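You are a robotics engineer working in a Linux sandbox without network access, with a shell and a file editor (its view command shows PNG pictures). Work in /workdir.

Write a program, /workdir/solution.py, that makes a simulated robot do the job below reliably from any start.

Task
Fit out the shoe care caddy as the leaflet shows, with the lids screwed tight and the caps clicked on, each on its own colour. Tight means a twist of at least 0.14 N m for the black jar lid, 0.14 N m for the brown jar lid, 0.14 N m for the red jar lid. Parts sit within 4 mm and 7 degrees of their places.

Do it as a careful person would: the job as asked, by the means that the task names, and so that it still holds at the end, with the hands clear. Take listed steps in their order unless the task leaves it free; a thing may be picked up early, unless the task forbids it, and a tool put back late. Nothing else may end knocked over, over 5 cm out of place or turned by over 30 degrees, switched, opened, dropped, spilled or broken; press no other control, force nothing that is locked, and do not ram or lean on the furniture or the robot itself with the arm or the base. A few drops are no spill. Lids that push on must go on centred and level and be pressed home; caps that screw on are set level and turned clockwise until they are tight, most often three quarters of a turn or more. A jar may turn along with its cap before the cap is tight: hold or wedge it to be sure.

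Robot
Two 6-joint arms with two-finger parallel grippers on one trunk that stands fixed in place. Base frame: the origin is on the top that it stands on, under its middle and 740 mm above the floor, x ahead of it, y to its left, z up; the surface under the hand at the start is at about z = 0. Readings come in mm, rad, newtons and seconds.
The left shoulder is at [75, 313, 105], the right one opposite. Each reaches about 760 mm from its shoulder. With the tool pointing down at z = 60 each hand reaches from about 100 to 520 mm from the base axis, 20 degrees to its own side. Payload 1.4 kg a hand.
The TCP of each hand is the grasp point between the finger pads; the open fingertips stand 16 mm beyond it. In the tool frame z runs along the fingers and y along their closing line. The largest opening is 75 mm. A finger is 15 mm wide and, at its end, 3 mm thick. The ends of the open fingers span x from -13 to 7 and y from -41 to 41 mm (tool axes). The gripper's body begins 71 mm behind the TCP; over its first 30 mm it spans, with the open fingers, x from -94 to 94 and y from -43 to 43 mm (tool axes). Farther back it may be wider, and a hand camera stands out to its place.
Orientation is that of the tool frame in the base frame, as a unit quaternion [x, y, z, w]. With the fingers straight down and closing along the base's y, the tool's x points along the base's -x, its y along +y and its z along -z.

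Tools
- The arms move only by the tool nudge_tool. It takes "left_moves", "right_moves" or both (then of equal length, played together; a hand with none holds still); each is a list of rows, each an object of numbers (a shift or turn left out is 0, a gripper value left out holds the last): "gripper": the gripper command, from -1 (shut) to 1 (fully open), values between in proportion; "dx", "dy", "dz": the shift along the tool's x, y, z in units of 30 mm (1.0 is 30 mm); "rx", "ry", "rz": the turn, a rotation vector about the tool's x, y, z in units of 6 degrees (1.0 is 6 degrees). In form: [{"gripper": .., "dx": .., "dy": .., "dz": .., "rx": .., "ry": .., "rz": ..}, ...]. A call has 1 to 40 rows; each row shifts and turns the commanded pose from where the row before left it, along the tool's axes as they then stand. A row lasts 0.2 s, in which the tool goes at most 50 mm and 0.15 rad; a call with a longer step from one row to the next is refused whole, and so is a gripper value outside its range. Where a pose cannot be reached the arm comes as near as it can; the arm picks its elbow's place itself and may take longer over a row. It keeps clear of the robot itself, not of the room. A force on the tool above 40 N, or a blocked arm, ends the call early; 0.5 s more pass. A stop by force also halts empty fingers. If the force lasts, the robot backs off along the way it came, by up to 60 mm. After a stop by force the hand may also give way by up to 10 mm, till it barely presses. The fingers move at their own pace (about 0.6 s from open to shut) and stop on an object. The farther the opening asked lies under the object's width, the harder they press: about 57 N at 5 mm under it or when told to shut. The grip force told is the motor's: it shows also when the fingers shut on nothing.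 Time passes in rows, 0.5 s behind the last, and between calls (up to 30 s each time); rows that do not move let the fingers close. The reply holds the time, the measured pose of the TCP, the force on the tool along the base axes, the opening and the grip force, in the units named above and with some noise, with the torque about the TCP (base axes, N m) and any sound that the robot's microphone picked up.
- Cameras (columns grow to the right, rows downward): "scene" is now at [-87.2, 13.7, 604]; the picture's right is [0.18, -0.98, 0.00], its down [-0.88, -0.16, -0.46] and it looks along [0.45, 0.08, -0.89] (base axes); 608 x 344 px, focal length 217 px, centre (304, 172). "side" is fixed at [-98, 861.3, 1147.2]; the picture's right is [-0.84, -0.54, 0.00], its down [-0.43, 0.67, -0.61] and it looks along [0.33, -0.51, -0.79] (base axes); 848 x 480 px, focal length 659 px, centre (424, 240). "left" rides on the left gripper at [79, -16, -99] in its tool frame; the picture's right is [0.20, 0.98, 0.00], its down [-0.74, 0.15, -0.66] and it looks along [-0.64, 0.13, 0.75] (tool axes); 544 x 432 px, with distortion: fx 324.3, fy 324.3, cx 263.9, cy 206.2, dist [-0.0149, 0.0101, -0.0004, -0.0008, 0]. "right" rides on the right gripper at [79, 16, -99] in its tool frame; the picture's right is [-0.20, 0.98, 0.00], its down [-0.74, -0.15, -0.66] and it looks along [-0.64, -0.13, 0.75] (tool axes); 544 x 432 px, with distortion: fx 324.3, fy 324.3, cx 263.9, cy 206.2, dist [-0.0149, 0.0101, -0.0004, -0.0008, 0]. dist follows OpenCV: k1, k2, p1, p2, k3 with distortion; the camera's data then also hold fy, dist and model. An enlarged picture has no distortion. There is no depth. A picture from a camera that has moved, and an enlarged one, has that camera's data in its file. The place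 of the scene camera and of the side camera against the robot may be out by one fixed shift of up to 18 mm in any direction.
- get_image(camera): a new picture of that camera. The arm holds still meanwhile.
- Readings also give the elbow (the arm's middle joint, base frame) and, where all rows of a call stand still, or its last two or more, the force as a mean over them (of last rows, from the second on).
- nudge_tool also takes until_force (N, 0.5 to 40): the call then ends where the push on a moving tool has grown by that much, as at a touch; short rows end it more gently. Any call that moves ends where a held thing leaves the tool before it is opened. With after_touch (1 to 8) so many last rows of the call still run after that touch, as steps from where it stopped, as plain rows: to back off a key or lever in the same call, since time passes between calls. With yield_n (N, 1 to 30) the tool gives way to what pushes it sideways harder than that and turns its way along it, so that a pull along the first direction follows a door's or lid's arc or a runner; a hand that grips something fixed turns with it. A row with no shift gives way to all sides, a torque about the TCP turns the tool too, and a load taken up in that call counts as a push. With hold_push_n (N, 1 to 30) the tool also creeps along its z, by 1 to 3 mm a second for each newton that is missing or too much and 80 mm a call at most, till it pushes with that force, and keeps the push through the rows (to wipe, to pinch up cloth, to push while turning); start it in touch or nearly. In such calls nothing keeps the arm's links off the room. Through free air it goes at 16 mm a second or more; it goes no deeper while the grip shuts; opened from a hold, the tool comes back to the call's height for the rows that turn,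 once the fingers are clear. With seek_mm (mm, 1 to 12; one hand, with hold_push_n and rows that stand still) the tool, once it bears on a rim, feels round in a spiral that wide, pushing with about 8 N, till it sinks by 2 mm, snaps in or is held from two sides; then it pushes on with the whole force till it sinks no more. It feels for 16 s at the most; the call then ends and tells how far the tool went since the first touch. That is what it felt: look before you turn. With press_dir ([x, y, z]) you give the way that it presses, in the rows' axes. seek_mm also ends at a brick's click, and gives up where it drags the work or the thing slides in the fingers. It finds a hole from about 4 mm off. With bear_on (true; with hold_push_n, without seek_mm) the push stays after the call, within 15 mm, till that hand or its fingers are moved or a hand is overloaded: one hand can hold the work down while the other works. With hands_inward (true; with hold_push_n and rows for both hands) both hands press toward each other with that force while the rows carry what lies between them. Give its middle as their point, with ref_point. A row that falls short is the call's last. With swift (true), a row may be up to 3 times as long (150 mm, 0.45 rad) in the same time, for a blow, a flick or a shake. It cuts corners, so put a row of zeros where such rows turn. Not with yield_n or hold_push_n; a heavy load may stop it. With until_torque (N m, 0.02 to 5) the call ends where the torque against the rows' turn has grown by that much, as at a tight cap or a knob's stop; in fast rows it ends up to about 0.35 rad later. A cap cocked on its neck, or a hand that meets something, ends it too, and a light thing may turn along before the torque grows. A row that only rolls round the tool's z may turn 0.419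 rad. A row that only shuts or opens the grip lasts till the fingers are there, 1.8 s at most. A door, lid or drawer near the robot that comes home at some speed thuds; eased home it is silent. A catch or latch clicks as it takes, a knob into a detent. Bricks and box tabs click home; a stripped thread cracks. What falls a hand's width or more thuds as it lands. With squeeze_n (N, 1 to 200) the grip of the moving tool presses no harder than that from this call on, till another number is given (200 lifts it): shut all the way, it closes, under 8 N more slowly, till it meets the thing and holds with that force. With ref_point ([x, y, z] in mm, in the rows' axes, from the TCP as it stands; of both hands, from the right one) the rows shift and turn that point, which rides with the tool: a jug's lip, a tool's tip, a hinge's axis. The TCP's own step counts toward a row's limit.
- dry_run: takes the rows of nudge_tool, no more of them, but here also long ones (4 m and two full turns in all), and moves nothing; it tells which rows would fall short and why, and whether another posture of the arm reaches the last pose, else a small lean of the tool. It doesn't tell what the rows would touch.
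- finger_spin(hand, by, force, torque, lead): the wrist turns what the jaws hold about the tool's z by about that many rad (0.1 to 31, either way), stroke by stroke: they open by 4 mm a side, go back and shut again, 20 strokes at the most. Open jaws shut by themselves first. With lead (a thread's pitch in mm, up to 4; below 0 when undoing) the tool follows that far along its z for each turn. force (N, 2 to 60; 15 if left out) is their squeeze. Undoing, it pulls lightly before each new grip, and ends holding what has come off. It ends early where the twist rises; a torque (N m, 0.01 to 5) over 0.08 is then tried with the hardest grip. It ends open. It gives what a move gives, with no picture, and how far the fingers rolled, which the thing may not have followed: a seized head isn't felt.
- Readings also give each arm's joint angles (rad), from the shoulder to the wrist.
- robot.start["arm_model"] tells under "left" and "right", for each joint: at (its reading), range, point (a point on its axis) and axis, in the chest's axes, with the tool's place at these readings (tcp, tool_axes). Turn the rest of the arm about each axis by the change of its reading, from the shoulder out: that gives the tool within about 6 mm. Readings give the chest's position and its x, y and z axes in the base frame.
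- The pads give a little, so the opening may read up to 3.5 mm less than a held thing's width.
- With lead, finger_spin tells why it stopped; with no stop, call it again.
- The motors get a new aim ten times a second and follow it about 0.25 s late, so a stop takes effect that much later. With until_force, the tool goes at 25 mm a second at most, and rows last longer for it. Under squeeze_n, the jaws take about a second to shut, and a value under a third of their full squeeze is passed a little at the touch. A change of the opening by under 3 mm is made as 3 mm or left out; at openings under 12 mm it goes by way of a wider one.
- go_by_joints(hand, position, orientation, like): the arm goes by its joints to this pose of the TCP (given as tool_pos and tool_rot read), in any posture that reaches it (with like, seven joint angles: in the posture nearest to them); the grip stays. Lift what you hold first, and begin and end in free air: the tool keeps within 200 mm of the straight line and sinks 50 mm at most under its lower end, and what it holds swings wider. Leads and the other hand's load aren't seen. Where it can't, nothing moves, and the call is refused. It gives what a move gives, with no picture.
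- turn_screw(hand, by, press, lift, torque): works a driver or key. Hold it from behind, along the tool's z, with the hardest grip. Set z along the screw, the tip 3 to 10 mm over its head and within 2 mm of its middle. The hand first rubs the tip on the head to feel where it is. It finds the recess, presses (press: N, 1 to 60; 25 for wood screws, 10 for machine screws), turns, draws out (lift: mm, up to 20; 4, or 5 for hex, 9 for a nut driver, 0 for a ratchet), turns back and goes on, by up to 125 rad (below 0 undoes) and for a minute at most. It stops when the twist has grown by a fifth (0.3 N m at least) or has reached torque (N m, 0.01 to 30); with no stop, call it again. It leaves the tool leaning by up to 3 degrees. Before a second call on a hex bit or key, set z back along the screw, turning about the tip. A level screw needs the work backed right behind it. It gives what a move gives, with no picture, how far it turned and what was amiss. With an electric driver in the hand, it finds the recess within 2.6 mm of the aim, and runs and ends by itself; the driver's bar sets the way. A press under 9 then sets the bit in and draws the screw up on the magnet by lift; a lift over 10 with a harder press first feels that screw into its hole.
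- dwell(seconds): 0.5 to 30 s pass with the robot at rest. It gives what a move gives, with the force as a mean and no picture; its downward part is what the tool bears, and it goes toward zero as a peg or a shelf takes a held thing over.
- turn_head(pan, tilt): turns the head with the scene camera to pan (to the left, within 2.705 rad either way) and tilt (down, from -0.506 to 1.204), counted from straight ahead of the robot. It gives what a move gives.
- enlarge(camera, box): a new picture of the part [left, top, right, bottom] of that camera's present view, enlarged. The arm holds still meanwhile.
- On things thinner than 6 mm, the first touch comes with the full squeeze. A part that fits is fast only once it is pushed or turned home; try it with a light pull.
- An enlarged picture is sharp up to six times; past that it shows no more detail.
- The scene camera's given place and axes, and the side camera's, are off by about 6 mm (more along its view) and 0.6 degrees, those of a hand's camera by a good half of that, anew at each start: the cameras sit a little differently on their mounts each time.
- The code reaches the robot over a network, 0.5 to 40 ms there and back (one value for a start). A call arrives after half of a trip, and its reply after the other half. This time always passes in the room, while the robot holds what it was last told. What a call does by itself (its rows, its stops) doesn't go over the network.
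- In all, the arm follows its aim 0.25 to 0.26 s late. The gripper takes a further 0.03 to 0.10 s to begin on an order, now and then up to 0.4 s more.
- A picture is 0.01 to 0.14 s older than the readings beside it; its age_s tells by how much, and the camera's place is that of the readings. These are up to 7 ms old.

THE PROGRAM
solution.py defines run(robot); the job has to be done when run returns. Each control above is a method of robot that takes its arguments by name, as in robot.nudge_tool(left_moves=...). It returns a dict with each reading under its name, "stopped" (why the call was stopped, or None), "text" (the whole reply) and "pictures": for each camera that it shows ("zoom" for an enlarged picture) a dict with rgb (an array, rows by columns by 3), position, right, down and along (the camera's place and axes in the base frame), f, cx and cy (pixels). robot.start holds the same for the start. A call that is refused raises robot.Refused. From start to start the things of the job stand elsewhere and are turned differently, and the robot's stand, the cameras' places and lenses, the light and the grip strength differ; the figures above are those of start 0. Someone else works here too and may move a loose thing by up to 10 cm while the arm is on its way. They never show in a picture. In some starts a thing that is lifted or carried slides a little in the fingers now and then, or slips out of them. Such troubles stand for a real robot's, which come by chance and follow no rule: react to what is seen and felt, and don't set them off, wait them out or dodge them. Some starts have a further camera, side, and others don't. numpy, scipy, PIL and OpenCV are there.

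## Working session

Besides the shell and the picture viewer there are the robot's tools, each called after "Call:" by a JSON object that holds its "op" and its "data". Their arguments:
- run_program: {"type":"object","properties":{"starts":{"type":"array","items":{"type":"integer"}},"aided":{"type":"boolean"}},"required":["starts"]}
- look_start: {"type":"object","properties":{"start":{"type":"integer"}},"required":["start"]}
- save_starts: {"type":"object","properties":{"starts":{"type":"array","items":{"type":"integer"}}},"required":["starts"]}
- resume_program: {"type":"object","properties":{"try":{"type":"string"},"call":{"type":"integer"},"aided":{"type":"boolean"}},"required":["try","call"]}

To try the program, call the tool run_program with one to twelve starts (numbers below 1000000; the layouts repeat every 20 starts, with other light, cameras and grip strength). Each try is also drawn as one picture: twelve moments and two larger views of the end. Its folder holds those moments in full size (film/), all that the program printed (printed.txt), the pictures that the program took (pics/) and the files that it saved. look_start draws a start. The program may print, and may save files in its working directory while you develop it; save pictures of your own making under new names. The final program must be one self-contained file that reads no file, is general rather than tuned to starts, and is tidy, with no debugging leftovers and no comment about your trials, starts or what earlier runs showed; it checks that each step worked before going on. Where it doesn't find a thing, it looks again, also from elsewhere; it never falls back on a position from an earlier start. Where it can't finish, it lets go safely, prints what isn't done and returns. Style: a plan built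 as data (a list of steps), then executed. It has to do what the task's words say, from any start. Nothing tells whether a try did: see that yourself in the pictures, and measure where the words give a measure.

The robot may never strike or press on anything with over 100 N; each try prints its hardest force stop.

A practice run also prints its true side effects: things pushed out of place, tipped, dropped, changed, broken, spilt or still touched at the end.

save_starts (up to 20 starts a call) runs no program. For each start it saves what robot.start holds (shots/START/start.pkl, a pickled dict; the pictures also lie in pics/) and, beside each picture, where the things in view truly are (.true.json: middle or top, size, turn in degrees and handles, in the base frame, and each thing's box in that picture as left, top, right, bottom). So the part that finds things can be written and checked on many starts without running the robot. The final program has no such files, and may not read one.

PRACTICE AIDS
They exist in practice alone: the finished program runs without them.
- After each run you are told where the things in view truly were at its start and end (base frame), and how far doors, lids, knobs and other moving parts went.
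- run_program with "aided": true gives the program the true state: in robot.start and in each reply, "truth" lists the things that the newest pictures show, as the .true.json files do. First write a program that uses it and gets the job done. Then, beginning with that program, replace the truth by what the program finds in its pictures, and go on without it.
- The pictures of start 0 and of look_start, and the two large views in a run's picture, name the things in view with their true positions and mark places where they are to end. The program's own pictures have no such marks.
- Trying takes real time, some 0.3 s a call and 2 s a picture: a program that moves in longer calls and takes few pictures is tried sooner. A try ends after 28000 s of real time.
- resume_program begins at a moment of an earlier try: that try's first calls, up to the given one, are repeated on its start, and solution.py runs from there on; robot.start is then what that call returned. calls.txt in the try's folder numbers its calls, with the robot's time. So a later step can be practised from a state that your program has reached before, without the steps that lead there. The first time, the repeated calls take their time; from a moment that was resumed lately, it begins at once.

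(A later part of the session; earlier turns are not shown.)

```bash
cd /workdir/dev; cat kin.py models.py devlog.py; cat offl.py p1.py p2.py lg tr
```

```text
import numpy as np
from scipy.spatial.transform import Rotation

# ---------------------------------------------------------------- geometry

def rot(axis, angle):
    c, s = np.cos(angle), np.sin(angle)
    if axis == "x":
        return np.array([[1, 0, 0], [0, c, -s], [0, s, c]])
    if axis == "y":
        return np.array([[c, 0, s], [0, 1, 0], [-s, 0, c]])
    return np.array([[c, -s, 0], [s, c, 0], [0, 0, 1]])


def expm(vector):
    return Rotation.from_rotvec(vector).as_matrix()


def logm(matrix):
    return Rotation.from_matrix(matrix[:3, :3]).as_rotvec()


def pose(position=(0, 0, 0), rotation=None):
    out = np.eye(4)
    out[:3, 3] = position
    if rotation is not None:
        out[:3, :3] = rotation
    return out


def inv(frame):
    return pose(-frame[:3, :3].T @ frame[:3, 3], frame[:3, :3].T)


def apply(frame, points):
    return np.asarray(points, float) @ frame[:3, :3].T + frame[:3, 3]


def shifted(frame, shift):
    return pose(frame[:3, 3] + shift, frame[:3, :3])


def unit(vector):
    vector = np.asarray(vector, float)
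    return vector / (np.linalg.norm(vector, axis=-1, keepdims=True) + 1e-12)


def wrap(angle):
    return (angle + np.pi) % (2 * np.pi) - np.pi


def blend(a, b, share):
    return pose(a[:3, 3] + share * (b[:3, 3] - a[:3, 3]),
                a[:3, :3] @ expm(share * logm(a[:3, :3].T @ b[:3, :3])))


def gap(a, b):
    """Distance (mm) and angle (rad) between two poses."""
    return np.linalg.norm(a[:3, 3] - b[:3, 3]), np.linalg.norm(logm(a[:3, :3].T @ b[:3, :3]))


DOWN = np.diag([-1.0, 1.0, -1.0])
UP = np.array([0.0, 0.0, 1.0])
deg = np.radians


def tool_axes(heading, tilt=0.0, lean=0.0):
    """Fingers down; the camera looks toward heading and the fingers tilt that way."""
    return rot("z", heading) @ rot("x", lean) @ rot("y", -tilt) @ DOWN


# -------------------------------------------------------------- kinematics
# Joints: swing, shoulder, elbow, wrist pitch, wrist lean, roll, all with the
# same sense on both arms.

SIDE = {"left": 1.0, "right": -1.0}
UPPER, FORE, FORE_BEND, WRIST = 264.0, np.hypot(245.0, 60.0), np.arctan2(60.0, 245.0), 74.0
TOOL = np.array([44.0, 0.0, 166.3])
LOW = np.array([-2.4, -1.5, 0.33, -1.5, -1.45, -2.03])
HIGH = np.array([2.4, 2.0, 3.0, 1.52, 1.45, 2.03])
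STIFFNESS = np.array([200.0, 260.0, 280.0, 11.5, 9.5, 8.0])  # N m a radian


def joints_of(hand, reading):
    q, s = reading, SIDE[hand]
    return np.array([-s * q[0], q[1], q[3], q[4], s * (q[5] - np.pi / 2), s * q[6]])


def chain(hand, q):
    """Tool pose, with a point on each joint's axis and those axes."""
    base = np.array([60.0, 300.0 * SIDE[hand], 105.0])
    swing = rot("z", q[0])
    shoulder = base + 20.0 * swing[:, 0]
    elbow = shoulder + UPPER * swing @ rot("y", q[1])[:, 2]
    knuckle = elbow + FORE * swing @ rot("y", q[1] + q[2] - FORE_BEND)[:, 2]
    pitched = swing @ rot("y", q[1] + q[2] + q[3] - np.pi)
    wrist = knuckle - WRIST * pitched[:, 2]
    leaned = pitched @ rot("x", q[4])
    axes = leaned @ rot("z", q[5]) @ DOWN
    points = np.array([base, shoulder, elbow, knuckle, wrist, wrist])
    spins = np.array([UP, swing[:, 1], swing[:, 1], swing[:, 1], pitched[:, 0], leaned[:, 2]])
    return pose(wrist + axes @ TOOL, axes), points, spins


def forward(hand, q):
    return chain(hand, q)[0]


def inverse(hand, tool):
    """Joint angles for a tool pose, or None when it is too far away."""
    wrist = tool[:3, 3] - tool[:3, :3] @ TOOL - [60.0, 300.0 * SIDE[hand], 105.0]
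    swing = np.arctan2(wrist[1], wrist[0])
    m = rot("z", -swing) @ tool[:3, :3] @ DOWN
    pitch = np.arctan2(m[0, 2], m[2, 2])
    lean = -np.arcsin(np.clip(m[1, 2], -1, 1))
    roll = np.arctan2(m[1, 0], m[1, 1])
    r = np.hypot(wrist[0], wrist[1]) - 20.0 + WRIST * np.sin(pitch)
    z = wrist[2] + WRIST * np.cos(pitch)
    cosine = (r * r + z * z - UPPER ** 2 - FORE ** 2) / (2 * UPPER * FORE)
    if abs(cosine) > 1:
        return None
    bend = np.arccos(cosine)
    shoulder = np.arctan2(r, z) - np.arctan2(FORE * np.sin(bend), UPPER + FORE * cosine)
    elbow = bend + FORE_BEND
    return np.array([swing, shoulder, elbow, pitch + np.pi - shoulder - elbow, lean, roll])


def strained(hand, q, point, force):
    """The command at which the soft joints rest at q while this force (N) bears on a point of the tool."""
    _, points, spins = chain(hand, q)
    return q - np.sum(spins * np.cross(point - points, force), 1) / 1000 / STIFFNESS


def slack(q):
    """How far the joints are from their limits (below 0: out of reach)."""
    return -1.0 if q is None else float(min((q - LOW).min(), (HIGH - q).min()))
from vision import *
from functools import lru_cache

# ------------------------------------------------------------------ models
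# Sizes in mm.  Each thing's frame is at the middle of its underside.

PAINT = {"red": ((198, 48, 55), (142, 26, 27)), "brown": ((166, 89, 42), (130, 64, 27)),
         "black": ((48, 45, 48), (30, 25, 25)), "white": ((228, 218, 212), (212, 202, 192)),
         "blue": ((47, 86, 149), (29, 64, 123))}
WALNUT, WALNUT_FLOOR = ((130, 82, 58), (78, 42, 26)), ((80, 46, 31), (80, 46, 31))
BEECH, BRISTLE = ((232, 210, 158), (182, 141, 88)), ((231, 211, 159), (168, 134, 94))
BRASS, AMBER = ((220, 185, 80), (62, 28, 6)), ((225, 182, 85), (218, 150, 30))
FELT, SPONGE = ((122, 115, 117), (90, 85, 87)), ((98, 89, 81), (80, 73, 68))
HOLDER, CHOCK = ((205, 155, 95), (145, 98, 55)), ((140, 86, 44), (95, 55, 26))
TUB, PAPER = ((228, 218, 205), (205, 194, 182)), ((228, 218, 210), (228, 218, 210))
DARK = ((50, 46, 46), (50, 46, 46))
ANY = (np.nan,) * 3
BOTH = (-1, 1)
FLOOR, RIM, MAT_TOP = 8.0, 50.0, 8.0


def socket(x, y, z0, z1, colour):
    """The four walls of a slot for the shoe horn."""
    return ([(box(x - 15.9, x + 15.9, y + s * 4.3, y + s * 6.65, z0, z1), colour) for s in BOTH]
            + [(box(x + s * 13.5, x + s * 15.9, y - 4.3, y + 4.3, z0, z1), colour) for s in BOTH])


def caddy_shape():
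    x, y = 142.3, 87.3
    blocks = [(box(-x, x, -y, y, 0, FLOOR), WALNUT_FLOOR), *socket(20, 49, FLOOR, 36.3, WALNUT)]
    for s in BOTH:
        blocks += [(box(-150, 150, s * y, s * 95, 0, RIM), WALNUT), (box(s * x, s * 150, -y, y, 0, RIM), WALNUT)]
        for t in BOTH:
            blocks.append((box(s * x, s * (x - 5), t * 3.5, t * 8, FLOOR, 48.7), WALNUT))
            blocks += [(box(u * 47.5 + t * 3.5, u * 47.5 + t * 7.8, s * y, s * (y - 5), FLOOR, 48.7), WALNUT)
                       for u in BOTH]
    tubes = [(x, -45, 25.6, 29.8, FLOOR, 17.6, WALNUT) for x in (-95, 0, 95)]
    tubes += [(x, 49, 8.2, 12.2, FLOOR, 37.6, BRASS) for x in (-117, -22, 73)]
    tubes += [(x, 49, 15.5, 19.4, FLOOR, 25.6, WALNUT) for x in (-76, 114)]
    return Shape(blocks, tubes, step=3)


def rack_shape():
    blocks = [(box(-145, 145, -215, 24.5, 0, MAT_TOP), FELT), *socket(100, -177, MAT_TOP, 36.3, HOLDER)]
    blocks += [(box(s * 64.4, s * 80, y + t * 3.5, y + t * 8.1, MAT_TOP, 21.6), CHOCK)
               for s in BOTH for t in BOTH for y in (0, -55, -110)]
    return Shape(blocks, [(x, -177, 9.9, 12.2, MAT_TOP, 38.2, HOLDER) for x in (35, -35, -105)])


def mat_shape():
    return Shape([(box(-120.5, 120.5, -120, 120, 0, MAT_TOP), FELT)], step=5)


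def tub_shape(a, b, height, cloth_height, cloth):
    levels = ((7, 0), (0, height))
    walls = [[(t * (a - c), s * (b - c - w), z) for t in BOTH for c, z in levels for w in (0, 6)] for s in BOTH]
    walls += [[(s * (a - c - w), t * (b - c - 6), z) for t in BOTH for c, z in levels for w in (0, 6)] for s in BOTH]
    heap = box(35 - a, a - 35, 20 - b, b - 20, 0, cloth_height)
    return Shape([(wall, TUB) for wall in walls], step=5,
                 vague=[(heap, (cloth, cloth)), (box(7 - a, a - 7, 7 - b, b - 7, 0, 4), (TUB[1], TUB[1]))])


def leaflet_shape():
    foot, rest = ([(0.553 * z + d, y, z) for z in span for y in (-212, 212) for d in (0, 4)]
                  for span in ((0, 60), (60, 266)))
    return Shape([(foot, PAPER)], step=5, vague=[(rest, ANY)])


def divider_shape():
    blocks = [box(-86, -3.7, -3, 3, 0, 42), box(3.7, 86, -3, 3, 0, 42), box(-3.7, 3.7, -3, 3, 0, 21)]
    return Shape([(block, BEECH) for block in blocks], step=3, glossy=True)


def mirrored(outline):
    return [(s * x, z) for x, z in outline for s in BOTH]


def panel_shape():
    blocks = [box(-43.9, 43.9, -3, 3, 0, 42), plate(mirrored([(111, 42), (92.5, 70)]), 6),
              plate(mirrored([(75.2, 96), (62, 116)]), 6)]
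    for s in BOTH:
        blocks += [box(s * 51.1, s * 141, -3, 3, 0, 42), box(s * 43.9, s * 51.1, -3, 3, 21.5, 42),
                   plate([(s * 42.5, 70), (s * 42.5, 96), (s * 75.2, 96), (s * 92.5, 70)], 6)]
        for z, t in ((70, 1), (96, -1)):
            blocks += [plate([(s * 42.5, z), (s * (42.5 - a), z + t * b), (s * 39.8, z + t * 2.7)], 6)
                       for a, b in ((8, 0), (0, 8))]
    return Shape([(block, BEECH) for block in blocks], glossy=True)


def horn_shape():
    outlines = [(11, 0), (11, 40)], [(11, 40), (17.7, 92), (15, 105), (7, 112)]
    return Shape([(plate(mirrored(outline), 4), AMBER) for outline in outlines], step=2.5, glossy=True)


def turned(*sections, glossy=False):
    return Shape(tubes=[(0, 0, *section) for section in sections], step=2.5, glossy=glossy)


def dauber_shape(paint):
    return turned((0, 7.65, 0, 82.2, paint), (0, 12, 82.2, 94.2, paint), (0, 12.3, 94.2, 112, BRISTLE), glossy=True)


def jar_shape(paint):
    return turned((0, 22, 0, 0.8, ANY), (0, 25, 0.8, 8, paint), (0, 25, 8, 28, ANY), (0, 25, 28, 33.2, (paint[1], paint[1])),
                  (19.3, 22.2, 33.2, 46, PAINT["white"]), (0, 19.3, 33.2, 46, paint))


def lid_shape(paint):
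    side = (paint[1], paint[1])
    return turned((22.8, 26, 0, 13, side), (0, 26, 13, 14.3, side), (0, 25.05, 14.3, 15, paint), glossy=True)


def bottle_shape(paint):
    paint = (paint[1], paint[1])
    return turned((0, 13.8, 0, 1.2, paint), (0, 15.1, 1.2, 37, paint), (0, 15.1, 37, 56, ANY), (0, 15.1, 56, 73.4, paint),
                  (0, 14, 73.4, 74.4, paint), (0, 11.7, 74.4, 85.5, paint), (0, 10.1, 85.5, 90.8, SPONGE),
                  (0, 7.3, 90.8, 94, SPONGE), glossy=True)


def cap_shape(paint):
    return turned((12, 14.9, 0, 21, paint), (0, 14.9, 21, 23.3, paint), (0, 13.6, 23.3, 24.6, paint), glossy=True)


# A finger's sections from the tip back: z, x from, x to, inner face, outer face.
FINGER = np.array([(15.6, -5.5, 6.0, 0.0, 3.2), (-6.4, -27.7, 5.4, 1.2, 7.0), (-28.4, -46.8, 4.9, 2.5, 16.1),
                   (-48.4, -70.0, 4.3, 3.6, 25.0), (-62.4, -90.0, 3.9, 4.3, 25.0)])


@lru_cache(maxsize=None)
def gripper_shape(opening):
    blocks = [([(x, s * (opening / 2 + y), z) for z, *span in FINGER[k:k + 2] for x in span[:2] for y in span[2:]], DARK)
              for k in range(len(FINGER) - 1) for s in BOTH]
    body = [(box(-92, 4, -66, 66, -90, -57), DARK), (box(-76, -12, -32, 32, -200, -90), DARK)]
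    body.append((box(-12, 85, -18, 18, -150, -112), DARK))
    return Shape(blocks, step=2.5, vague=body)


LINKS = [Shape(vague=[(box(-45, 45, -48, 48, -40, length + 40), ANY)]) for length in (UPPER, FORE, WRIST)]
import os, pickle, time, cv2, numpy as np
from vision import *
np.set_printoptions(precision=2,suppress=True,linewidth=200)
class D: f=None; views=0; calls=0; clock=0; t0=time.time(); on=True; truth=None
def log(*a):
    if not D.on: return
    if D.f is None: D.f=open('log.txt','a')
    print(*a,file=D.f,flush=True)
def log_call(rig,control,args,r):
    D.clock=r['clock']
    if not D.on: return
    hs=[h for h in SIDE if h+'_moves' in args or args.get('hand')==h]
    opt={k:v for k,v in args.items() if not k.endswith('_moves')}
    for a in rig.arms:
        if a.hand in hs:
            rows=args.get(a.hand+'_moves',[]); g=[x['gripper'] for x in rows if 'gripper' in x]
            extra=[l for l in r['text'].split('\n') if l.strip() and not any(l.startswith(p) for p in('clock','left_','right_','chest','head','left joints','right joints','truth'))]
            log(f"#{D.calls} t={r['clock']:.1f} {a.hand[0]} {control[:5]} n={len(rows)} {opt or ''} {'g=%.1f'%(37.5*(1+g[0])) if g else ''} tool={a.frame[:3,3]} F={a.force} M={a.moment} w={a.opening} ff={r[a.hand+'_finger_force']}",r['stopped'] or '',' | '.join(extra)[:400])
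def log_view(rig,view,picture):
    D.views+=1; view.number=D.views
    if not D.on: return
    os.makedirs('v',exist_ok=True)
    p={k:v for k,v in picture.items() if k!='rgb'}; p['png']=cv2.imencode('.png',picture['rgb'])[1]
    p['frame']=view.frame; p['things']={n:t.frame for n,t in rig.things.items() if t.known}
    p['arms']={a.hand:(a.frame,a.opening,a.reading) for a in rig.arms}
    p['truth']=D.truth
    pickle.dump(p,open(f'v/{D.views}.pkl','wb'))
    log(f"view {D.views} #{D.calls} cam={view.frame[:3,3]} f={view.f:.0f} cpu={time.process_time():.0f} wall={time.time()-D.t0:.0f}")
def log_fit(rig,view,thing,fit,blur,spread):
    if not D.on: return
    t=twist_of(thing.frame,fit.frame); name=getattr(thing,'name',None) or thing.hand
    log(f"   fit v{view.number} {name}: share {fit.share:.2f} n {fit.count} blur {blur:.1f} d {t[:3]} {np.degrees(t[3:])} chi {np.sqrt(t@np.linalg.solve(spread,t)):.1f}")
    with open(f'v/{view.number}.fits','ab') as f: pickle.dump((name,inv(view.frame)@fit.frame,fit.share,fit.count,inv(view.frame)@thing.frame),f)
class Counted:
    """Counts the calls, as calls.txt does."""
    def __init__(s,robot): s._r=robot; s.start=robot.start; s.Refused=getattr(robot,'Refused',Exception)
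    def __getattr__(s,n):
        f=getattr(s._r,n)
        def g(**k):
            D.calls+=1
            r=f(**k)
            if r.get('truth'): D.truth=r['truth']
            return r
        return g
def checkpoint(job,tag):
    if not D.on: return
    os.makedirs('ck',exist_ok=True)
    robot=job.robot; job.robot=None
    pickle.dump((job,D.calls,D.views),open(f'ck/{D.calls}.pkl','wb')); job.robot=robot
    log(f'=== checkpoint {D.calls} {tag}')
def restore(robot,run,call):
    import glob
    job,D.calls,D.views=pickle.load(open(glob.glob(f'/workdir/runs/{run}*/ck/{call}.pkl')[0],'rb'))
    job.robot=Counted(robot)
    return job
def refresh(job):
    import survey,belief,parts
    S={n:s for n,s,*_ in survey.FURNISHINGS}
    for n,t in job.things.items():
        if n in S: t.shape=S[n]
    for st in parts.PLAN:
        new=parts.Part(belief.Belief(),st); t=job.things[st.name]
        for k,v in new.__dict__.items():
            if k in('shape','step','kind','seat','skin') or k not in t.__dict__: setattr(t,k,v)
    for t in job.things.values(): t.__dict__.setdefault('done',False)
    new=type(job)(job.robot)
    for k,v in new.__dict__.items():
        if k not in job.__dict__: setattr(job,k,v)
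    for a,b in zip(job.arms,new.arms):
        for k,v in b.__dict__.items():
            if k not in a.__dict__: setattr(a,k,v)
    return job
def log_truth(*names):
    if not D.truth: return
    T=D.truth['things'] if isinstance(D.truth,dict) else D.truth
    log('   truth',[{k:v for k,v in t.items() if k not in('box','size')} for t in T if any(n in t['name'] for n in names)])
def log_spring(arm,poses):
    if D.on and poses and np.linalg.norm(arm.force)+10*np.linalg.norm(arm.moment)>4:
        with open('spring.pkl','ab') as f: pickle.dump((arm.hand,inverse(arm.hand,poses[-1]),arm.q,arm.force,arm.moment),f)
def truth_of(key):
    if not D.truth: return ''
    T=D.truth['things'] if isinstance(D.truth,dict) else D.truth
    return ' '.join(f"{t['centre']} y{t['yaw']:.0f} t{t['tilt']}" for t in T if key in t['name'] and 'daub' not in t['name'])
from vv import *
from handling import *
import devlog
class R:
    def __init__(s,st=12): s.start=pickle.load(open(f'/workdir/shots/{st}/start.pkl','rb'))
def job_at(run,call):
    return refresh(restore(R(),run,call))
import sys,json,time,pickle
from planning import *
np.set_printoptions(precision=2,suppress=True,linewidth=170)
LEAF={0:(529,115),1:(525,20),2:(523,60),3:(520,110),4:(514,130),5:(476,110),7:(525,30),8:(522,112),9:(529,125),10:(470,110)}
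def scene(st):
    t=json.load(open(f'/workdir/shots/{st}/pics/000_scene.true.json'))['things']
    T={}
    for x in t: T[x['name']+('2' if x['name'] in T else '')]=x
    fr=lambda n:pose(T[n]['centre'][:2]+[T[n]['foot_top_z'][0]],rot('z',deg(T[n]['yaw'])))
    bel=Belief(); arms={h:Arm(bel,h) for h in SIDE}
    th={}
    for n,S,F in [('caddy',caddy_shape(),fr('shoe care caddy')),('rack',rack_shape(),shifted(fr('handle panel'),[0,0,-8]))]:
        th[n]=Thing(bel,n,S); th[n].local=F
    far=max(apply(th['caddy'].local,box(-150,150,-95,95,0,0))[:,0].max()+20,T['handle panel']['centre'][0]+80)
    th['leaf']=Thing(bel,'leaf',leaflet_shape(266)); th['leaf'].local=pose([*LEAF.get(st,(far,T['handle panel']['centre'][1]-320)),0])
    for s in PLAN:
        p=th[s.name]=Part(bel,s)
        if s.racked: p.local=th['rack'].local@pose([*s.racked,8])
        else:
            k=[n for n in T if n.startswith(s.colour) and n.endswith(s.name.split()[1])]
            p.local=pose(fr(k[0])[:3,3].round()*[1,1,0]+[0,0,8]) if k else pose([T['black polish jar']['centre'][0]+130,T['black polish jar']['centre'][1]-(0 if s.colour=='white' else 50),0])
    return arms,th
if __name__=='__main__':
  for st in eval(sys.argv[1]):
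    arms,th=scene(st); out=[];t0=time.time()
    for s in PLAN:
        p=th[s.name]; seat=th[s.base].frame@p.seat
        P=Planner(p,[(t.shape,t.frame) for t in th.values() if t is not p])
        start=lambda arm,hold:P.stance(arm,hold,p.frame,(38 if s.kind in(DAUBER,HORN) else 22) if s.racked else 15,6)
        goal=lambda arm,hold:(P.turning_stance if s.action=='screw' else P.stance)(arm,hold,seat,s.kind.depth+10,3.5)
        leg=P.leg(arms.values(),start,goal); tag=''
        if leg is None:
            tag='*'
            for xy in [(200,-60),(330,-80),(170,-130)]:
                spot=lambda arm,hold,xy=xy:P.stance(arm,hold,pose([*xy,0]),15,6)
                leg=P.leg(arms.values(),spot,goal)
                if leg: break
        if leg:
            h=inv(leg.hold); tilt=np.degrees(np.arctan2(h[0,2],-h[2,2]))
            out.append(f"{tag}{leg.arm.hand[0]}{tilt:.0f}/{leg.target.cost:.0f}"+(f"s{np.degrees(leg.target.sweep):.0f}" if s.action=='screw' else ''))
        else: out.append('NONE')
        p.local=seat
    print(st,' '.join(f'{o:9s}' for o in out),round(time.time()-t0),flush=True)
import p1,sys
from p1 import *
p1.leaflet_shape=lambda *a: __import__('models').leaflet_shape()
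for st in eval(sys.argv[1]):
    arms,th=scene(st); out=[]
    for s in PLAN[:9]:
        p=th[s.name]; seat=th[s.base].frame@p.seat
        if s.action=='screw':
            P=Planner(p,[(t.shape,t.frame) for t in th.values() if t is not p]); o=''
            for tilt in (0,10,20,30,40):
                hold=inv(pose([0,0,10.5],tool_axes(0,deg(tilt)))@pose(-PAD))
                S=[x for x in (P.turning_stance(a,hold,seat,5,3.5) for a in arms.values()) if x]
                b=min(S,key=lambda x:x.cost,default=None)
                o+=f'{b.cost:2.0f}/{np.degrees(b.sweep):.0f} ' if b else '  -   '
            out.append(o)
        p.local=seat
    c=th['caddy'].local
    print(f'{st:2d} {c[0,3]:.0f} {c[1,3]:3.0f} {np.degrees(np.arctan2(c[1,0],c[0,0])):4.0f} |','| '.join(out),flush=True)
#!/bin/bash
# lg run [from-pattern] : compact log
f=$(ls -d /workdir/runs/$1* | head -1)/log.txt
sed -n "/${2:-.}/,\$p" $f | sed -E 's/ +/ /g; s/\[ /[/g; s/ \]/]/g; s/ cpu=[0-9]+ wall=[0-9]+//; s/ nudge//' | cut -c1-${W:-190}
#!/bin/bash
# tr run : short digest of each try of a run
for d in /workdir/runs/$1*; do echo "== $(basename $d) $(grep -c '^===.* done' $d/log.txt) done; $(grep ^view $d/log.txt | tail -1 | sed -E 's/cam=\[[^]]*\]//')"
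grep -E '^(TROUBLE|GAVE|missing|found|lost|===.*trouble)|stopped in|heard' $d/log.txt | grep -v -E 'heard: snap$' | sed -E 's/ +/ /g; s/\[ /[/g; s/ \]/]/g; s/ M=\[[^]]*\]//; s/ ff=[0-9.]+//; s/ nudge//; s/, .press_dir[^}]*//; s/; the commanded.*//' | awk '/^===/{printf " [ck %s]\n",$3; next} /^TROUBLE/{printf "%s",$0; next} {print}' | cut -c1-${W:-170} | head -${N:-14}; done
```

```bash
cd /workdir/dev; cat vision.py
```

```text
from solid import *
from copy import copy
from dataclasses import dataclass, replace

# ------------------------------------------------------------------ vision


class View:
    """A picture without distortion, with the pose of its camera."""

    def __init__(self, picture, frame=None):
        rgb = np.ascontiguousarray(picture["rgb"])
        self.f, self.centre = picture["f"], np.array([picture["cx"], picture["cy"]]) - 0.5
        if picture.get("dist") is not None:
            lens, plain = (np.array([[self.f, 0, self.centre[0]], [0, fy, self.centre[1]], [0, 0, 1]])
                           for fy in (picture.get("fy") or self.f, self.f))
            maps = cv2.initUndistortRectifyMap(lens, np.array(picture["dist"], float), None, plain,
                                               rgb.shape[1::-1], cv2.CV_32FC1)
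            rgb = cv2.remap(rgb, *maps, cv2.INTER_CUBIC, borderMode=cv2.BORDER_REPLICATE)
        self.rgb, self.size = rgb, np.array(rgb.shape[1::-1])
        self.soft = cv2.GaussianBlur(rgb.astype(np.float32), (0, 0), 0.7)
        self.told = pose(picture["position"], Rotation.from_matrix(
            np.array([picture["right"], picture["down"], picture["along"]]).T).as_matrix())
        self.frame = self.told if frame is None else frame

    def shrunk(self, factor):
        """The same view with fewer pixels."""
        view = copy(self)
        view.soft = cv2.resize(cv2.GaussianBlur(self.soft, (0, 0), 0.45 * factor), None, fx=1 / factor, fy=1 / factor)
        view.f, view.centre = self.f / factor, (self.centre + 0.5) / factor - 0.5
        view.size = np.array(view.soft.shape[1::-1])
        return view

    def project(self, points):
        local = apply(inv(self.frame), points)
        return self.centre + self.f * local[..., :2] / np.maximum(local[..., 2:], 1.0)

    def rays(self, pixels):
        flat = (np.asarray(pixels, float) - self.centre) / self.f
        return unit(np.concatenate([flat, np.ones_like(flat[..., :1])], -1)) @ self.frame[:3, :3].T

    def on_level(self, pixels, z):
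        rays = self.rays(pixels)
        return self.frame[:3, 3] + rays * (z - self.frame[2, 3]) / rays[..., 2:]

    def inside(self, pixels, margin=3):
        return ((pixels >= margin) & (pixels <= self.size - 1 - margin)).all(-1)

    def sample(self, pixels, image=None):
        flat = np.asarray(pixels, np.float32).reshape(-1, 2)
        padded = np.zeros(((len(flat) // 1024 + 1) * 1024, 2), np.float32)
        padded[:len(flat)] = flat
        out = cv2.remap(self.soft if image is None else image, padded.reshape(-1, 1024, 2), None,
                        cv2.INTER_LINEAR, borderMode=cv2.BORDER_REPLICATE)
        return out.reshape(len(padded), -1)[:len(flat)].reshape(np.shape(pixels)[:-1] + (3,))


def expected_edges(view, shape, frame, others):
    """The edges of a body that the view should show: points and tangents in the
    body's frame, the change of tone across them, and a mark: 1 where that may run
    either way, as in a shadow, and 2 where it may also be missing."""
    eye = view.frame[:3, 3]
    points, tangents = shape.edges(apply(inv(frame), eye))
    world = apply(frame, points)
    pixels = view.project(world)
    along = view.project(world + tangents @ frame[:3, :3].T) - pixels
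    reach = np.linalg.norm(world - eye, axis=1)
    sine = np.linalg.norm(along, axis=1) * reach / view.f
    keep = view.inside(pixels) & (sine > 0.2)
    if not keep.any():
        return points[keep], tangents[keep], points[keep], np.zeros(0, int)
    points, tangents, pixels, reach, sine = points[keep], tangents[keep], pixels[keep], reach[keep], sine[keep]
    normal = unit(along[keep]) @ [[0, 1], [-1, 0]]
    count = len(points)
    bodies, rays = [(shape, frame), *others], view.rays(np.vstack([pixels - 0.3 * normal, pixels + 0.3 * normal]))
    depth, colour, owner = trace(bodies, eye, rays)
    shaded = np.array([body.glossy for body, _ in bodies] + [False])[owner] & (eye[2] + depth * rays[:, 2] < 42)
    depth, colour, owner = depth.reshape(2, count), colour.reshape(2, count, 3), owner.reshape(2, count)
    grazing = (tangents[:, 2] == 1) & (len(shape.tubes) > 0)
    slop = 2.0 + np.sqrt(reach / view.f) * np.where(grazing, 4.0 / sine, 1.6)
    keep = ((owner == 0) & (np.abs(depth - reach) < slop + 3)).any(0) & (depth > reach - slop).all(0)
    unknown = np.isnan(colour[..., 0]) & (owner > 0)
    colour[unknown] = 128.0
    change = tone(colour[1]) - tone(colour[0])
    optional = (owner == 0).all(0) & shape.glossy | unknown.any(0)
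    either = np.maximum(2 * optional, (shaded.reshape(2, count) & (owner > 0)).any(0))
    keep &= np.linalg.norm(change, axis=1) > 0.11
    return points[keep], tangents[keep], change[keep], either[keep]


def outline(view, shape, frame, others, riders=()):
    """As expected_edges, with those of the riders: shapes and their poses in the body.
    Only their lower edges count, since tall things may lean."""
    carried = [(rider, frame @ local) for rider, local in riders]
    found = [expected_edges(view, shape, frame, carried + others)]
    for k, (rider, local) in enumerate(riders):
        points, tangents, change, either = expected_edges(
            view, *carried[k], [(shape, frame), *carried[:k], *carried[k + 1:], *others])
        low = apply(local, points)[:, 2] < 60
        found.append((apply(local, points[low]), tangents[low] @ local[:3, :3].T, change[low], either[low]))
    return tuple(map(np.concatenate, zip(*found)))


def tone(colours):
    """Colours on a scale in which a change of hue counts more than one of light."""
    logs = np.log(colours + 25.0)
    return (logs - 0.5 * logs.mean(-1, keepdims=True)).astype(np.float32)


def agreement(change, expected, either):
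    """Near 1 where a change of tone runs as expected, 0 where it doesn't."""
    along = np.einsum("...i,...i->...", change, unit(expected).astype(np.float32))
    along = np.maximum(along, -along * (either > 0))
    return along ** 3 / (np.einsum("...i,...i->...", change, change) + 1e-8) ** 1.5


def edge_strength(view, pixels, normal, expected, either, reach):
    """How much each edge looks as expected at offsets from -reach to reach across it,
    in grey levels and as a quality from 0 to 1."""
    offsets = np.arange(-reach - 1, reach + 1.01, 0.5)
    line = pixels[:, None] + offsets[:, None] * normal[:, None]
    side = normal[:, None] @ [[0, 1.2], [-1.2, 0]]
    profile = (view.sample(line) + view.sample(line + side) + view.sample(line - side)) / 3
    tones = tone(profile)
    change = tones[:, 4:] - tones[:, :-4]
    gate = agreement(change, expected[:, None], either[:, None]) * view.inside(line[:, 2:-2], 1)
    quality = np.tanh(gate * np.linalg.norm(change, axis=-1) / faintest(expected)[:, None])
    return offsets[2:-2], np.linalg.norm(profile[:, 4:] - profile[:, :-4], axis=-1) * gate, quality


def faintest(expected):
    """The change of tone at which an edge begins to count fully."""
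    return 0.025 + 0.22 * np.linalg.norm(expected, axis=-1)


def nudged(frame, twist):
    """The frame shifted and turned by a twist given in its own axes."""
    return frame @ pose(twist[:3], expm(twist[3:]))


def twist_of(frame, other):
    step = inv(frame) @ other
    return np.r_[step[:3, 3], logm(step)]


def adjoint(frame):
    """Turns a twist in a frame's own axes into the same motion in its parent's axes."""
    out = np.kron(np.eye(2), frame[:3, :3])
    out[:3, 3:] = np.cross(frame[:3, 3], frame[:3, :3].T).T
    return out


def edge_geometry(view, frame, points, tangents):
    """Pixels and normals of edge points, and how they move with the body's twist."""
    relative = inv(view.frame) @ frame
    local = apply(relative, points)
    depth = np.maximum(local[:, 2:], 1.0)
    pixels = view.centre + view.f * local[:, :2] / depth
    ahead = tangents @ relative[:3, :3].T
    normal = unit(ahead[:, :2] - local[:, :2] / depth * ahead[:, 2:]) @ [[0, 1], [-1, 0]]
    push = view.f / depth * np.c_[normal, -(normal * local[:, :2] / depth).sum(1)] @ relative[:3, :3]
    return pixels, normal, np.c_[push, np.cross(points, push)]


def find_edges(view, frame, edges, reach):
    """Offset (px) from each expected edge to the best match near it, with its quality."""
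    points, tangents, expected, either = edges
    pixels, normal, jacobian = edge_geometry(view, frame, points, tangents)
    offsets, match, quality = edge_strength(view, pixels, normal, expected, either, reach)
    peak = np.zeros(match.shape, bool)
    peak[:, 1:-1] = (match[:, 1:-1] >= match[:, :-2]) & (match[:, 1:-1] > match[:, 2:])
    quality = quality * peak
    best = np.clip((quality * np.exp(-0.7 * (offsets / reach) ** 2)).argmax(1), 1, len(offsets) - 2)
    row = np.arange(len(points))
    a, b, c = match[row, best - 1], match[row, best], match[row, best + 1]
    found = offsets[best] + 0.25 * np.clip((a - c) / np.minimum(a - 2 * b + c, -1e-6), -1, 1)
    return found, np.where(quality[row, best] > 0.25, quality[row, best], 0.0), jacobian


@dataclass
class Fit:
    """A body's pose as fitted in one view."""
    frame: np.ndarray
    information: np.ndarray
    share: float = 0.0  # of the expected edges that were found
    count: int = 0  # of the expected edges
    hits: int = 0  # of those found
    merit: float = 0.0  # the share, less a toll for lying far from the prior
    trust: float = 0.0
    good: bool = False


def align(view, edges_at, frame, prior, spread, reaches):
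    """Fit a body's pose to its edges, which edges_at gives for a pose.
    spread is the covariance of its twist from the prior."""
    stiffness = np.linalg.inv(spread)
    information, share, edges, moved = np.zeros((6, 6)), 0.0, None, FAR
    for reach in reaches:
        if moved > 1.5:
            edges, moved = edges_at(frame), 0.0
        if len(edges[0]) < 8:
            return Fit(frame, np.zeros((6, 6)))
        found, quality, jacobian = find_edges(view, frame, edges, reach)
        offset, step = twist_of(frame, prior), np.zeros(6)
        for scale in (0.6 * reach, 0.4 * reach, 0.25 * reach, 0.25 * reach):
            weight = quality / (1 + ((found - jacobian @ step) / scale) ** 2) ** 2
            weight /= (0.4 + 0.15 * reach) ** 2
            information = jacobian.T @ (weight[:, None] * jacobian)
            step = np.linalg.solve(information + stiffness, jacobian.T @ (weight * found) + stiffness @ offset)
        frame = nudged(frame, step)
        moved += np.abs(jacobian @ step).mean()
        hit = (quality > 0) & (np.abs(found - jacobian @ step) < 1.2)
        share = float(hit.sum() / np.where(hit | (edges[3] < 2), 1, 0.4).sum())
    offset = twist_of(frame, prior)
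    return Fit(frame, information, share, len(hit), hit.sum(), share - 0.007 * max(offset @ stiffness @ offset - 8, 0))


def slide(view, frame, edges, spread, count):
    """The best few poses from a coarse scan that shifts and bends the body's image."""
    points, tangents, expected, either = (e[::max(1, len(edges[0]) // 200)] for e in edges)
    pixels = view.project(apply(frame, points))
    flow = np.stack([view.project(apply(nudged(frame, 1e-3 * e), points)) - pixels for e in np.eye(6)], -1) * 1e3
    motion = flow.mean(0)
    cover = motion @ spread @ motion.T + np.eye(2)
    gain = spread @ motion.T @ np.linalg.inv(cover)
    root = np.linalg.cholesky(spread - gain @ motion @ spread + 1e-12 * np.eye(6))
    _, sizes, ways = np.linalg.svd((flow - motion).reshape(-1, 6) @ root / np.sqrt(len(points)), full_matrices=False)
    turns = min(3, int(sizes[0] / 2.5))
    radius = min(3.0 * np.sqrt(np.linalg.eigvalsh(cover)[-1]), 100.0)
    pitch = max(1.5, radius / 18)
    line = np.arange(-int(radius / pitch) - 1, int(radius / pitch) + 2) * pitch
    shifts = np.stack(np.meshgrid(line, line), -1)
    cost = 0.004 * np.einsum("abi,ij,abj->ab", shifts, np.linalg.inv(cover), shifts)
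    image = tone(cv2.GaussianBlur(view.soft, (0, 0), 0.45 * pitch))
    found = []
    for sigmas in np.linspace(-2.2, 2.2, 2 * turns + 1) * (turns > 0):
        bent = nudged(frame, sigmas * root @ ways[0])
        pixels, normal, _ = edge_geometry(view, bent, points, tangents)
        spots = (pixels + shifts[:, :, None]).astype(np.float32)
        half = (0.8 * pitch * normal).astype(np.float32)
        change = view.sample(spots + half, image) - view.sample(spots - half, image)
        match = agreement(change, expected, either) * np.sqrt(np.einsum("abki,abki->abk", change, change))
        score = np.tanh(match / faintest(expected)).mean(-1) - cost - 0.004 * sigmas ** 2
        found += [(score[a, b], bent, shifts[a, b])
                  for a, b in np.argwhere(score >= cv2.dilate(score, np.ones((3, 3))))]
    found.sort(key=lambda entry: -entry[0])
    return [nudged(bent, gain @ shift) for _, bent, shift in found[:count]]


def shake(view, frame, edges, spread, reach):
    """The pose nearby that puts most expected edges on real ones, by random search."""
    points, tangents, expected, either = (e[::max(1, len(edges[0]) // 400)] for e in edges)
    pixels, normal, jacobian = edge_geometry(view, frame, points, tangents)
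    offsets, _, match = edge_strength(view, pixels, normal, expected, either, reach)
    match = match.astype(np.float32)
    stiffness = np.linalg.inv(spread)
    cover = np.linalg.inv(stiffness + jacobian.T @ jacobian / len(points) / (0.25 * reach) ** 2)
    mean, random = np.zeros(6), np.random.default_rng(0)
    for blur in (3.0, 2.5, 2.0, 1.5, 1.0, 1.0):
        table = np.pad(cv2.GaussianBlur(match, (15, 1), blur), ((0, 0), (1, 1)))
        twists = mean + random.standard_normal((400, 6)) @ np.linalg.cholesky(cover).T
        column = np.clip(np.rint((twists @ jacobian.T - offsets[0]) * 2) + 1, 0, len(offsets) + 1)
        score = table[np.arange(len(points)), column.astype(int)].mean(1)
        score -= 0.002 * np.einsum("ki,ij,kj->k", twists, stiffness, twists)
        best = twists[np.argsort(-score)[:30]]
        mean, cover = best.mean(0), 0.75 * np.cov(best.T) + 0.2 * cover
    return nudged(frame, mean)


def search(view, edges_at, frame, spread):
    """Like align, for a body that may be far from where it is expected."""
    edges, best = edges_at(frame), Fit(frame, np.zeros((6, 6)))
    for start in slide(view, frame, edges, spread, 3) if len(edges[0]) >= 8 else []:
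        fit = align(view, edges_at, shake(view, start, edges, spread, 12), frame, spread, (5, 4, 3, 2, 2))
        best = max(best, fit, key=lambda entry: entry.merit)
        if best.merit > 0.8:
            break
    return best


def likeness(colours, colour):
    """Near 1 where a colour could be the given one in more or less light, or more vivid."""
    expected = np.log(np.asarray(colour, np.float32) + 25.0)
    ratio, tint = np.log(colours + 25.0) - expected, expected - expected.mean(-1, keepdims=True)
    shade = ratio.mean(-1, keepdims=True)
    vivid = np.clip((ratio * tint).sum(-1, keepdims=True) / ((tint * tint).sum(-1, keepdims=True) + 1e-6), 0, 0.3)
    return np.exp(-0.5 * (shade[..., 0] / 0.42) ** 2 - 0.5 * ((ratio - shade - vivid * tint) ** 2).sum(-1) / 0.17 ** 2)


def balance(view, bodies):
    """Take the camera's exposure and colour cast out of the view."""
    pixels = np.random.default_rng(0).uniform(0, 1, (500, 2)) * view.size
    expected = trace(bodies, view.frame[:3, 3], view.rays(pixels))[1]
    seen, gain = view.sample(pixels), np.ones(3)
    for _ in range(2):
        good = likeness(seen * gain, expected) > 0.15
        if good.sum() > 40:
            gain = np.clip(np.median((expected[good] + 5) / (seen[good] + 5), axis=0), 0.65, 1.7)
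    view.soft = view.soft * gain.astype(np.float32)


def surface(view, shape, frame, others, count):
    """Points that the body covers in the view and points just beside it, each
    with the body's colour there and a mark (1 on it, -1 beside it)."""
    eye = view.frame[:3, 3]
    corners = view.project(apply(frame, np.vstack(shape.corners)))
    hull = cv2.contourArea(cv2.convexHull(corners.astype(np.float32)))
    pitch = np.sqrt(min(hull, 4 * view.size.prod()) / count) + 0.1
    low = np.maximum(corners.min(0), -view.size) - 2 * pitch
    high = np.minimum(corners.max(0), 2 * view.size) + 2 * pitch
    grid = np.stack(np.meshgrid(np.arange(low[0], high[0], pitch), np.arange(low[1], high[1], pitch)), -1)
    rays = view.rays(grid.reshape(-1, 2))
    depth, colour, owner = trace([(shape, frame), *others], eye, rays, flat=True)
    on = (owner == 0).reshape(grid.shape[:2])
    if not on.any():
        return np.zeros((0, 3)), np.zeros((0, 3)), np.zeros(0)
    away, nearest = distance_transform_edt(~on, return_indices=True)
    source = np.ravel_multi_index(nearest, on.shape).ravel()
    keep = (away.ravel() < 1.5) & (depth > depth[source] - 12) & np.isfinite(colour[source, 0])
    points = apply(inv(frame), eye + rays * depth[source, None])
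    return points[keep], colour[source][keep], np.where(on.ravel(), 1, -1)[keep]


def silhouette(view, shape, frame):
    mask = np.zeros(view.size[::-1], np.uint8)
    for corners in shape.corners:
        if apply(inv(view.frame) @ frame, corners)[:, 2].min() > 5:
            cv2.fillConvexPoly(mask, cv2.convexHull(np.rint(view.project(apply(frame, corners))).astype(np.int32)), 1)
    return mask > 0


def scan(view, shape, frames, rivals, radius, pitch, count=6):
    """Slide a body over the table from each of the given poses, as far as radius, and
    give the poses in which its colours fit best.  Rivals are bodies already known."""
    line = np.arange(-int(radius / pitch), int(radius / pitch) + 1) * pitch
    shifts = np.stack(np.meshgrid(line, line, [0.0]), -1).reshape(-1, 3)
    palette = shape.palette
    maps = np.array([likeness(view.soft, colour) for colour in palette], np.float32)
    for rival, frame in rivals:
        alike = ~(likeness(rival.colours.reshape(-1, 1, 3), palette) < 0.4).all(0)
        if alike.any():
            maps[alike] *= np.where(silhouette(view, rival, frame), 0.3, 1).astype(np.float32)
    maps = np.pad([maps, np.maximum(maps - likeness(view.soft, TABLE_COLOUR), 0)], ((0, 0), (0, 0), (1, 1), (1, 1)),
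                  constant_values=0.25)
    moves = (shifts @ view.frame[:3, :3]).astype(np.float32)
    found = []
    for frame in frames:
        points, colours, marks = surface(view, shape, frame, [], 130)
        if (marks > 0).sum() < 8 or (marks < 0).sum() < 4:
            continue
        which = np.abs(colours[:, None] - palette).sum(-1).argmin(1)
        local = apply(inv(view.frame) @ frame, points).astype(np.float32)

        def fit(rows, picks):
            moved = local[picks] + moves[rows, None]
            pixels = view.centre + 1.5 + view.f * moved[..., :2] / np.maximum(moved[..., 2:], 1.0)
            u, v = np.clip(pixels, 0, view.size + 1).astype(int).transpose(2, 0, 1)
            return maps[(marks[picks] < 0) * 1, which[picks], v, u].mean(1)

        on, beside = np.nonzero(marks > 0)[0], np.nonzero(marks < 0)[0]
        score = fit(slice(None), on[::len(on) // 8])
        rows = np.nonzero(score > max(0.15, 0.4 * score.max()))[0]
        score = np.zeros(len(shifts), np.float32)
        groups = [on[which[on] == colour] for colour in np.unique(which[on])]
        score[rows] = np.exp(sum(len(group) / len(on) * np.log(fit(rows, group) + 0.02) for group in groups))
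        score[rows] *= 1 - 0.9 * fit(rows, beside)
        peaks = (score >= cv2.dilate(score.reshape(len(line), -1), np.ones((5, 5))).ravel()) & (score > 0.08)
        found += [(float(score[k]), shifted(frame, shifts[k])) for k in np.nonzero(peaks)[0]]
    return [frame for _, frame in sorted(found, key=lambda entry: -entry[0])[:count]]


def colour_fit(view, shape, frame, others):
    """How well a body's colours are found on it and not beside it (0 to 1)."""
    points, colours, marks = surface(view, shape, frame, others, 300)
    pixels = view.project(apply(frame, points))
    seen, inside = view.sample(pixels), view.inside(pixels)
    fit = likeness(seen, colours)
    on, beside = fit[inside & (marks > 0)], np.maximum(fit - likeness(seen, TABLE_COLOUR), 0)[inside & (marks < 0)]
    if len(on) < 4 or len(beside) < 4:
        return 0.0
    return float(np.sqrt(on).mean() * (1 - 0.7 * beside.mean()))
```

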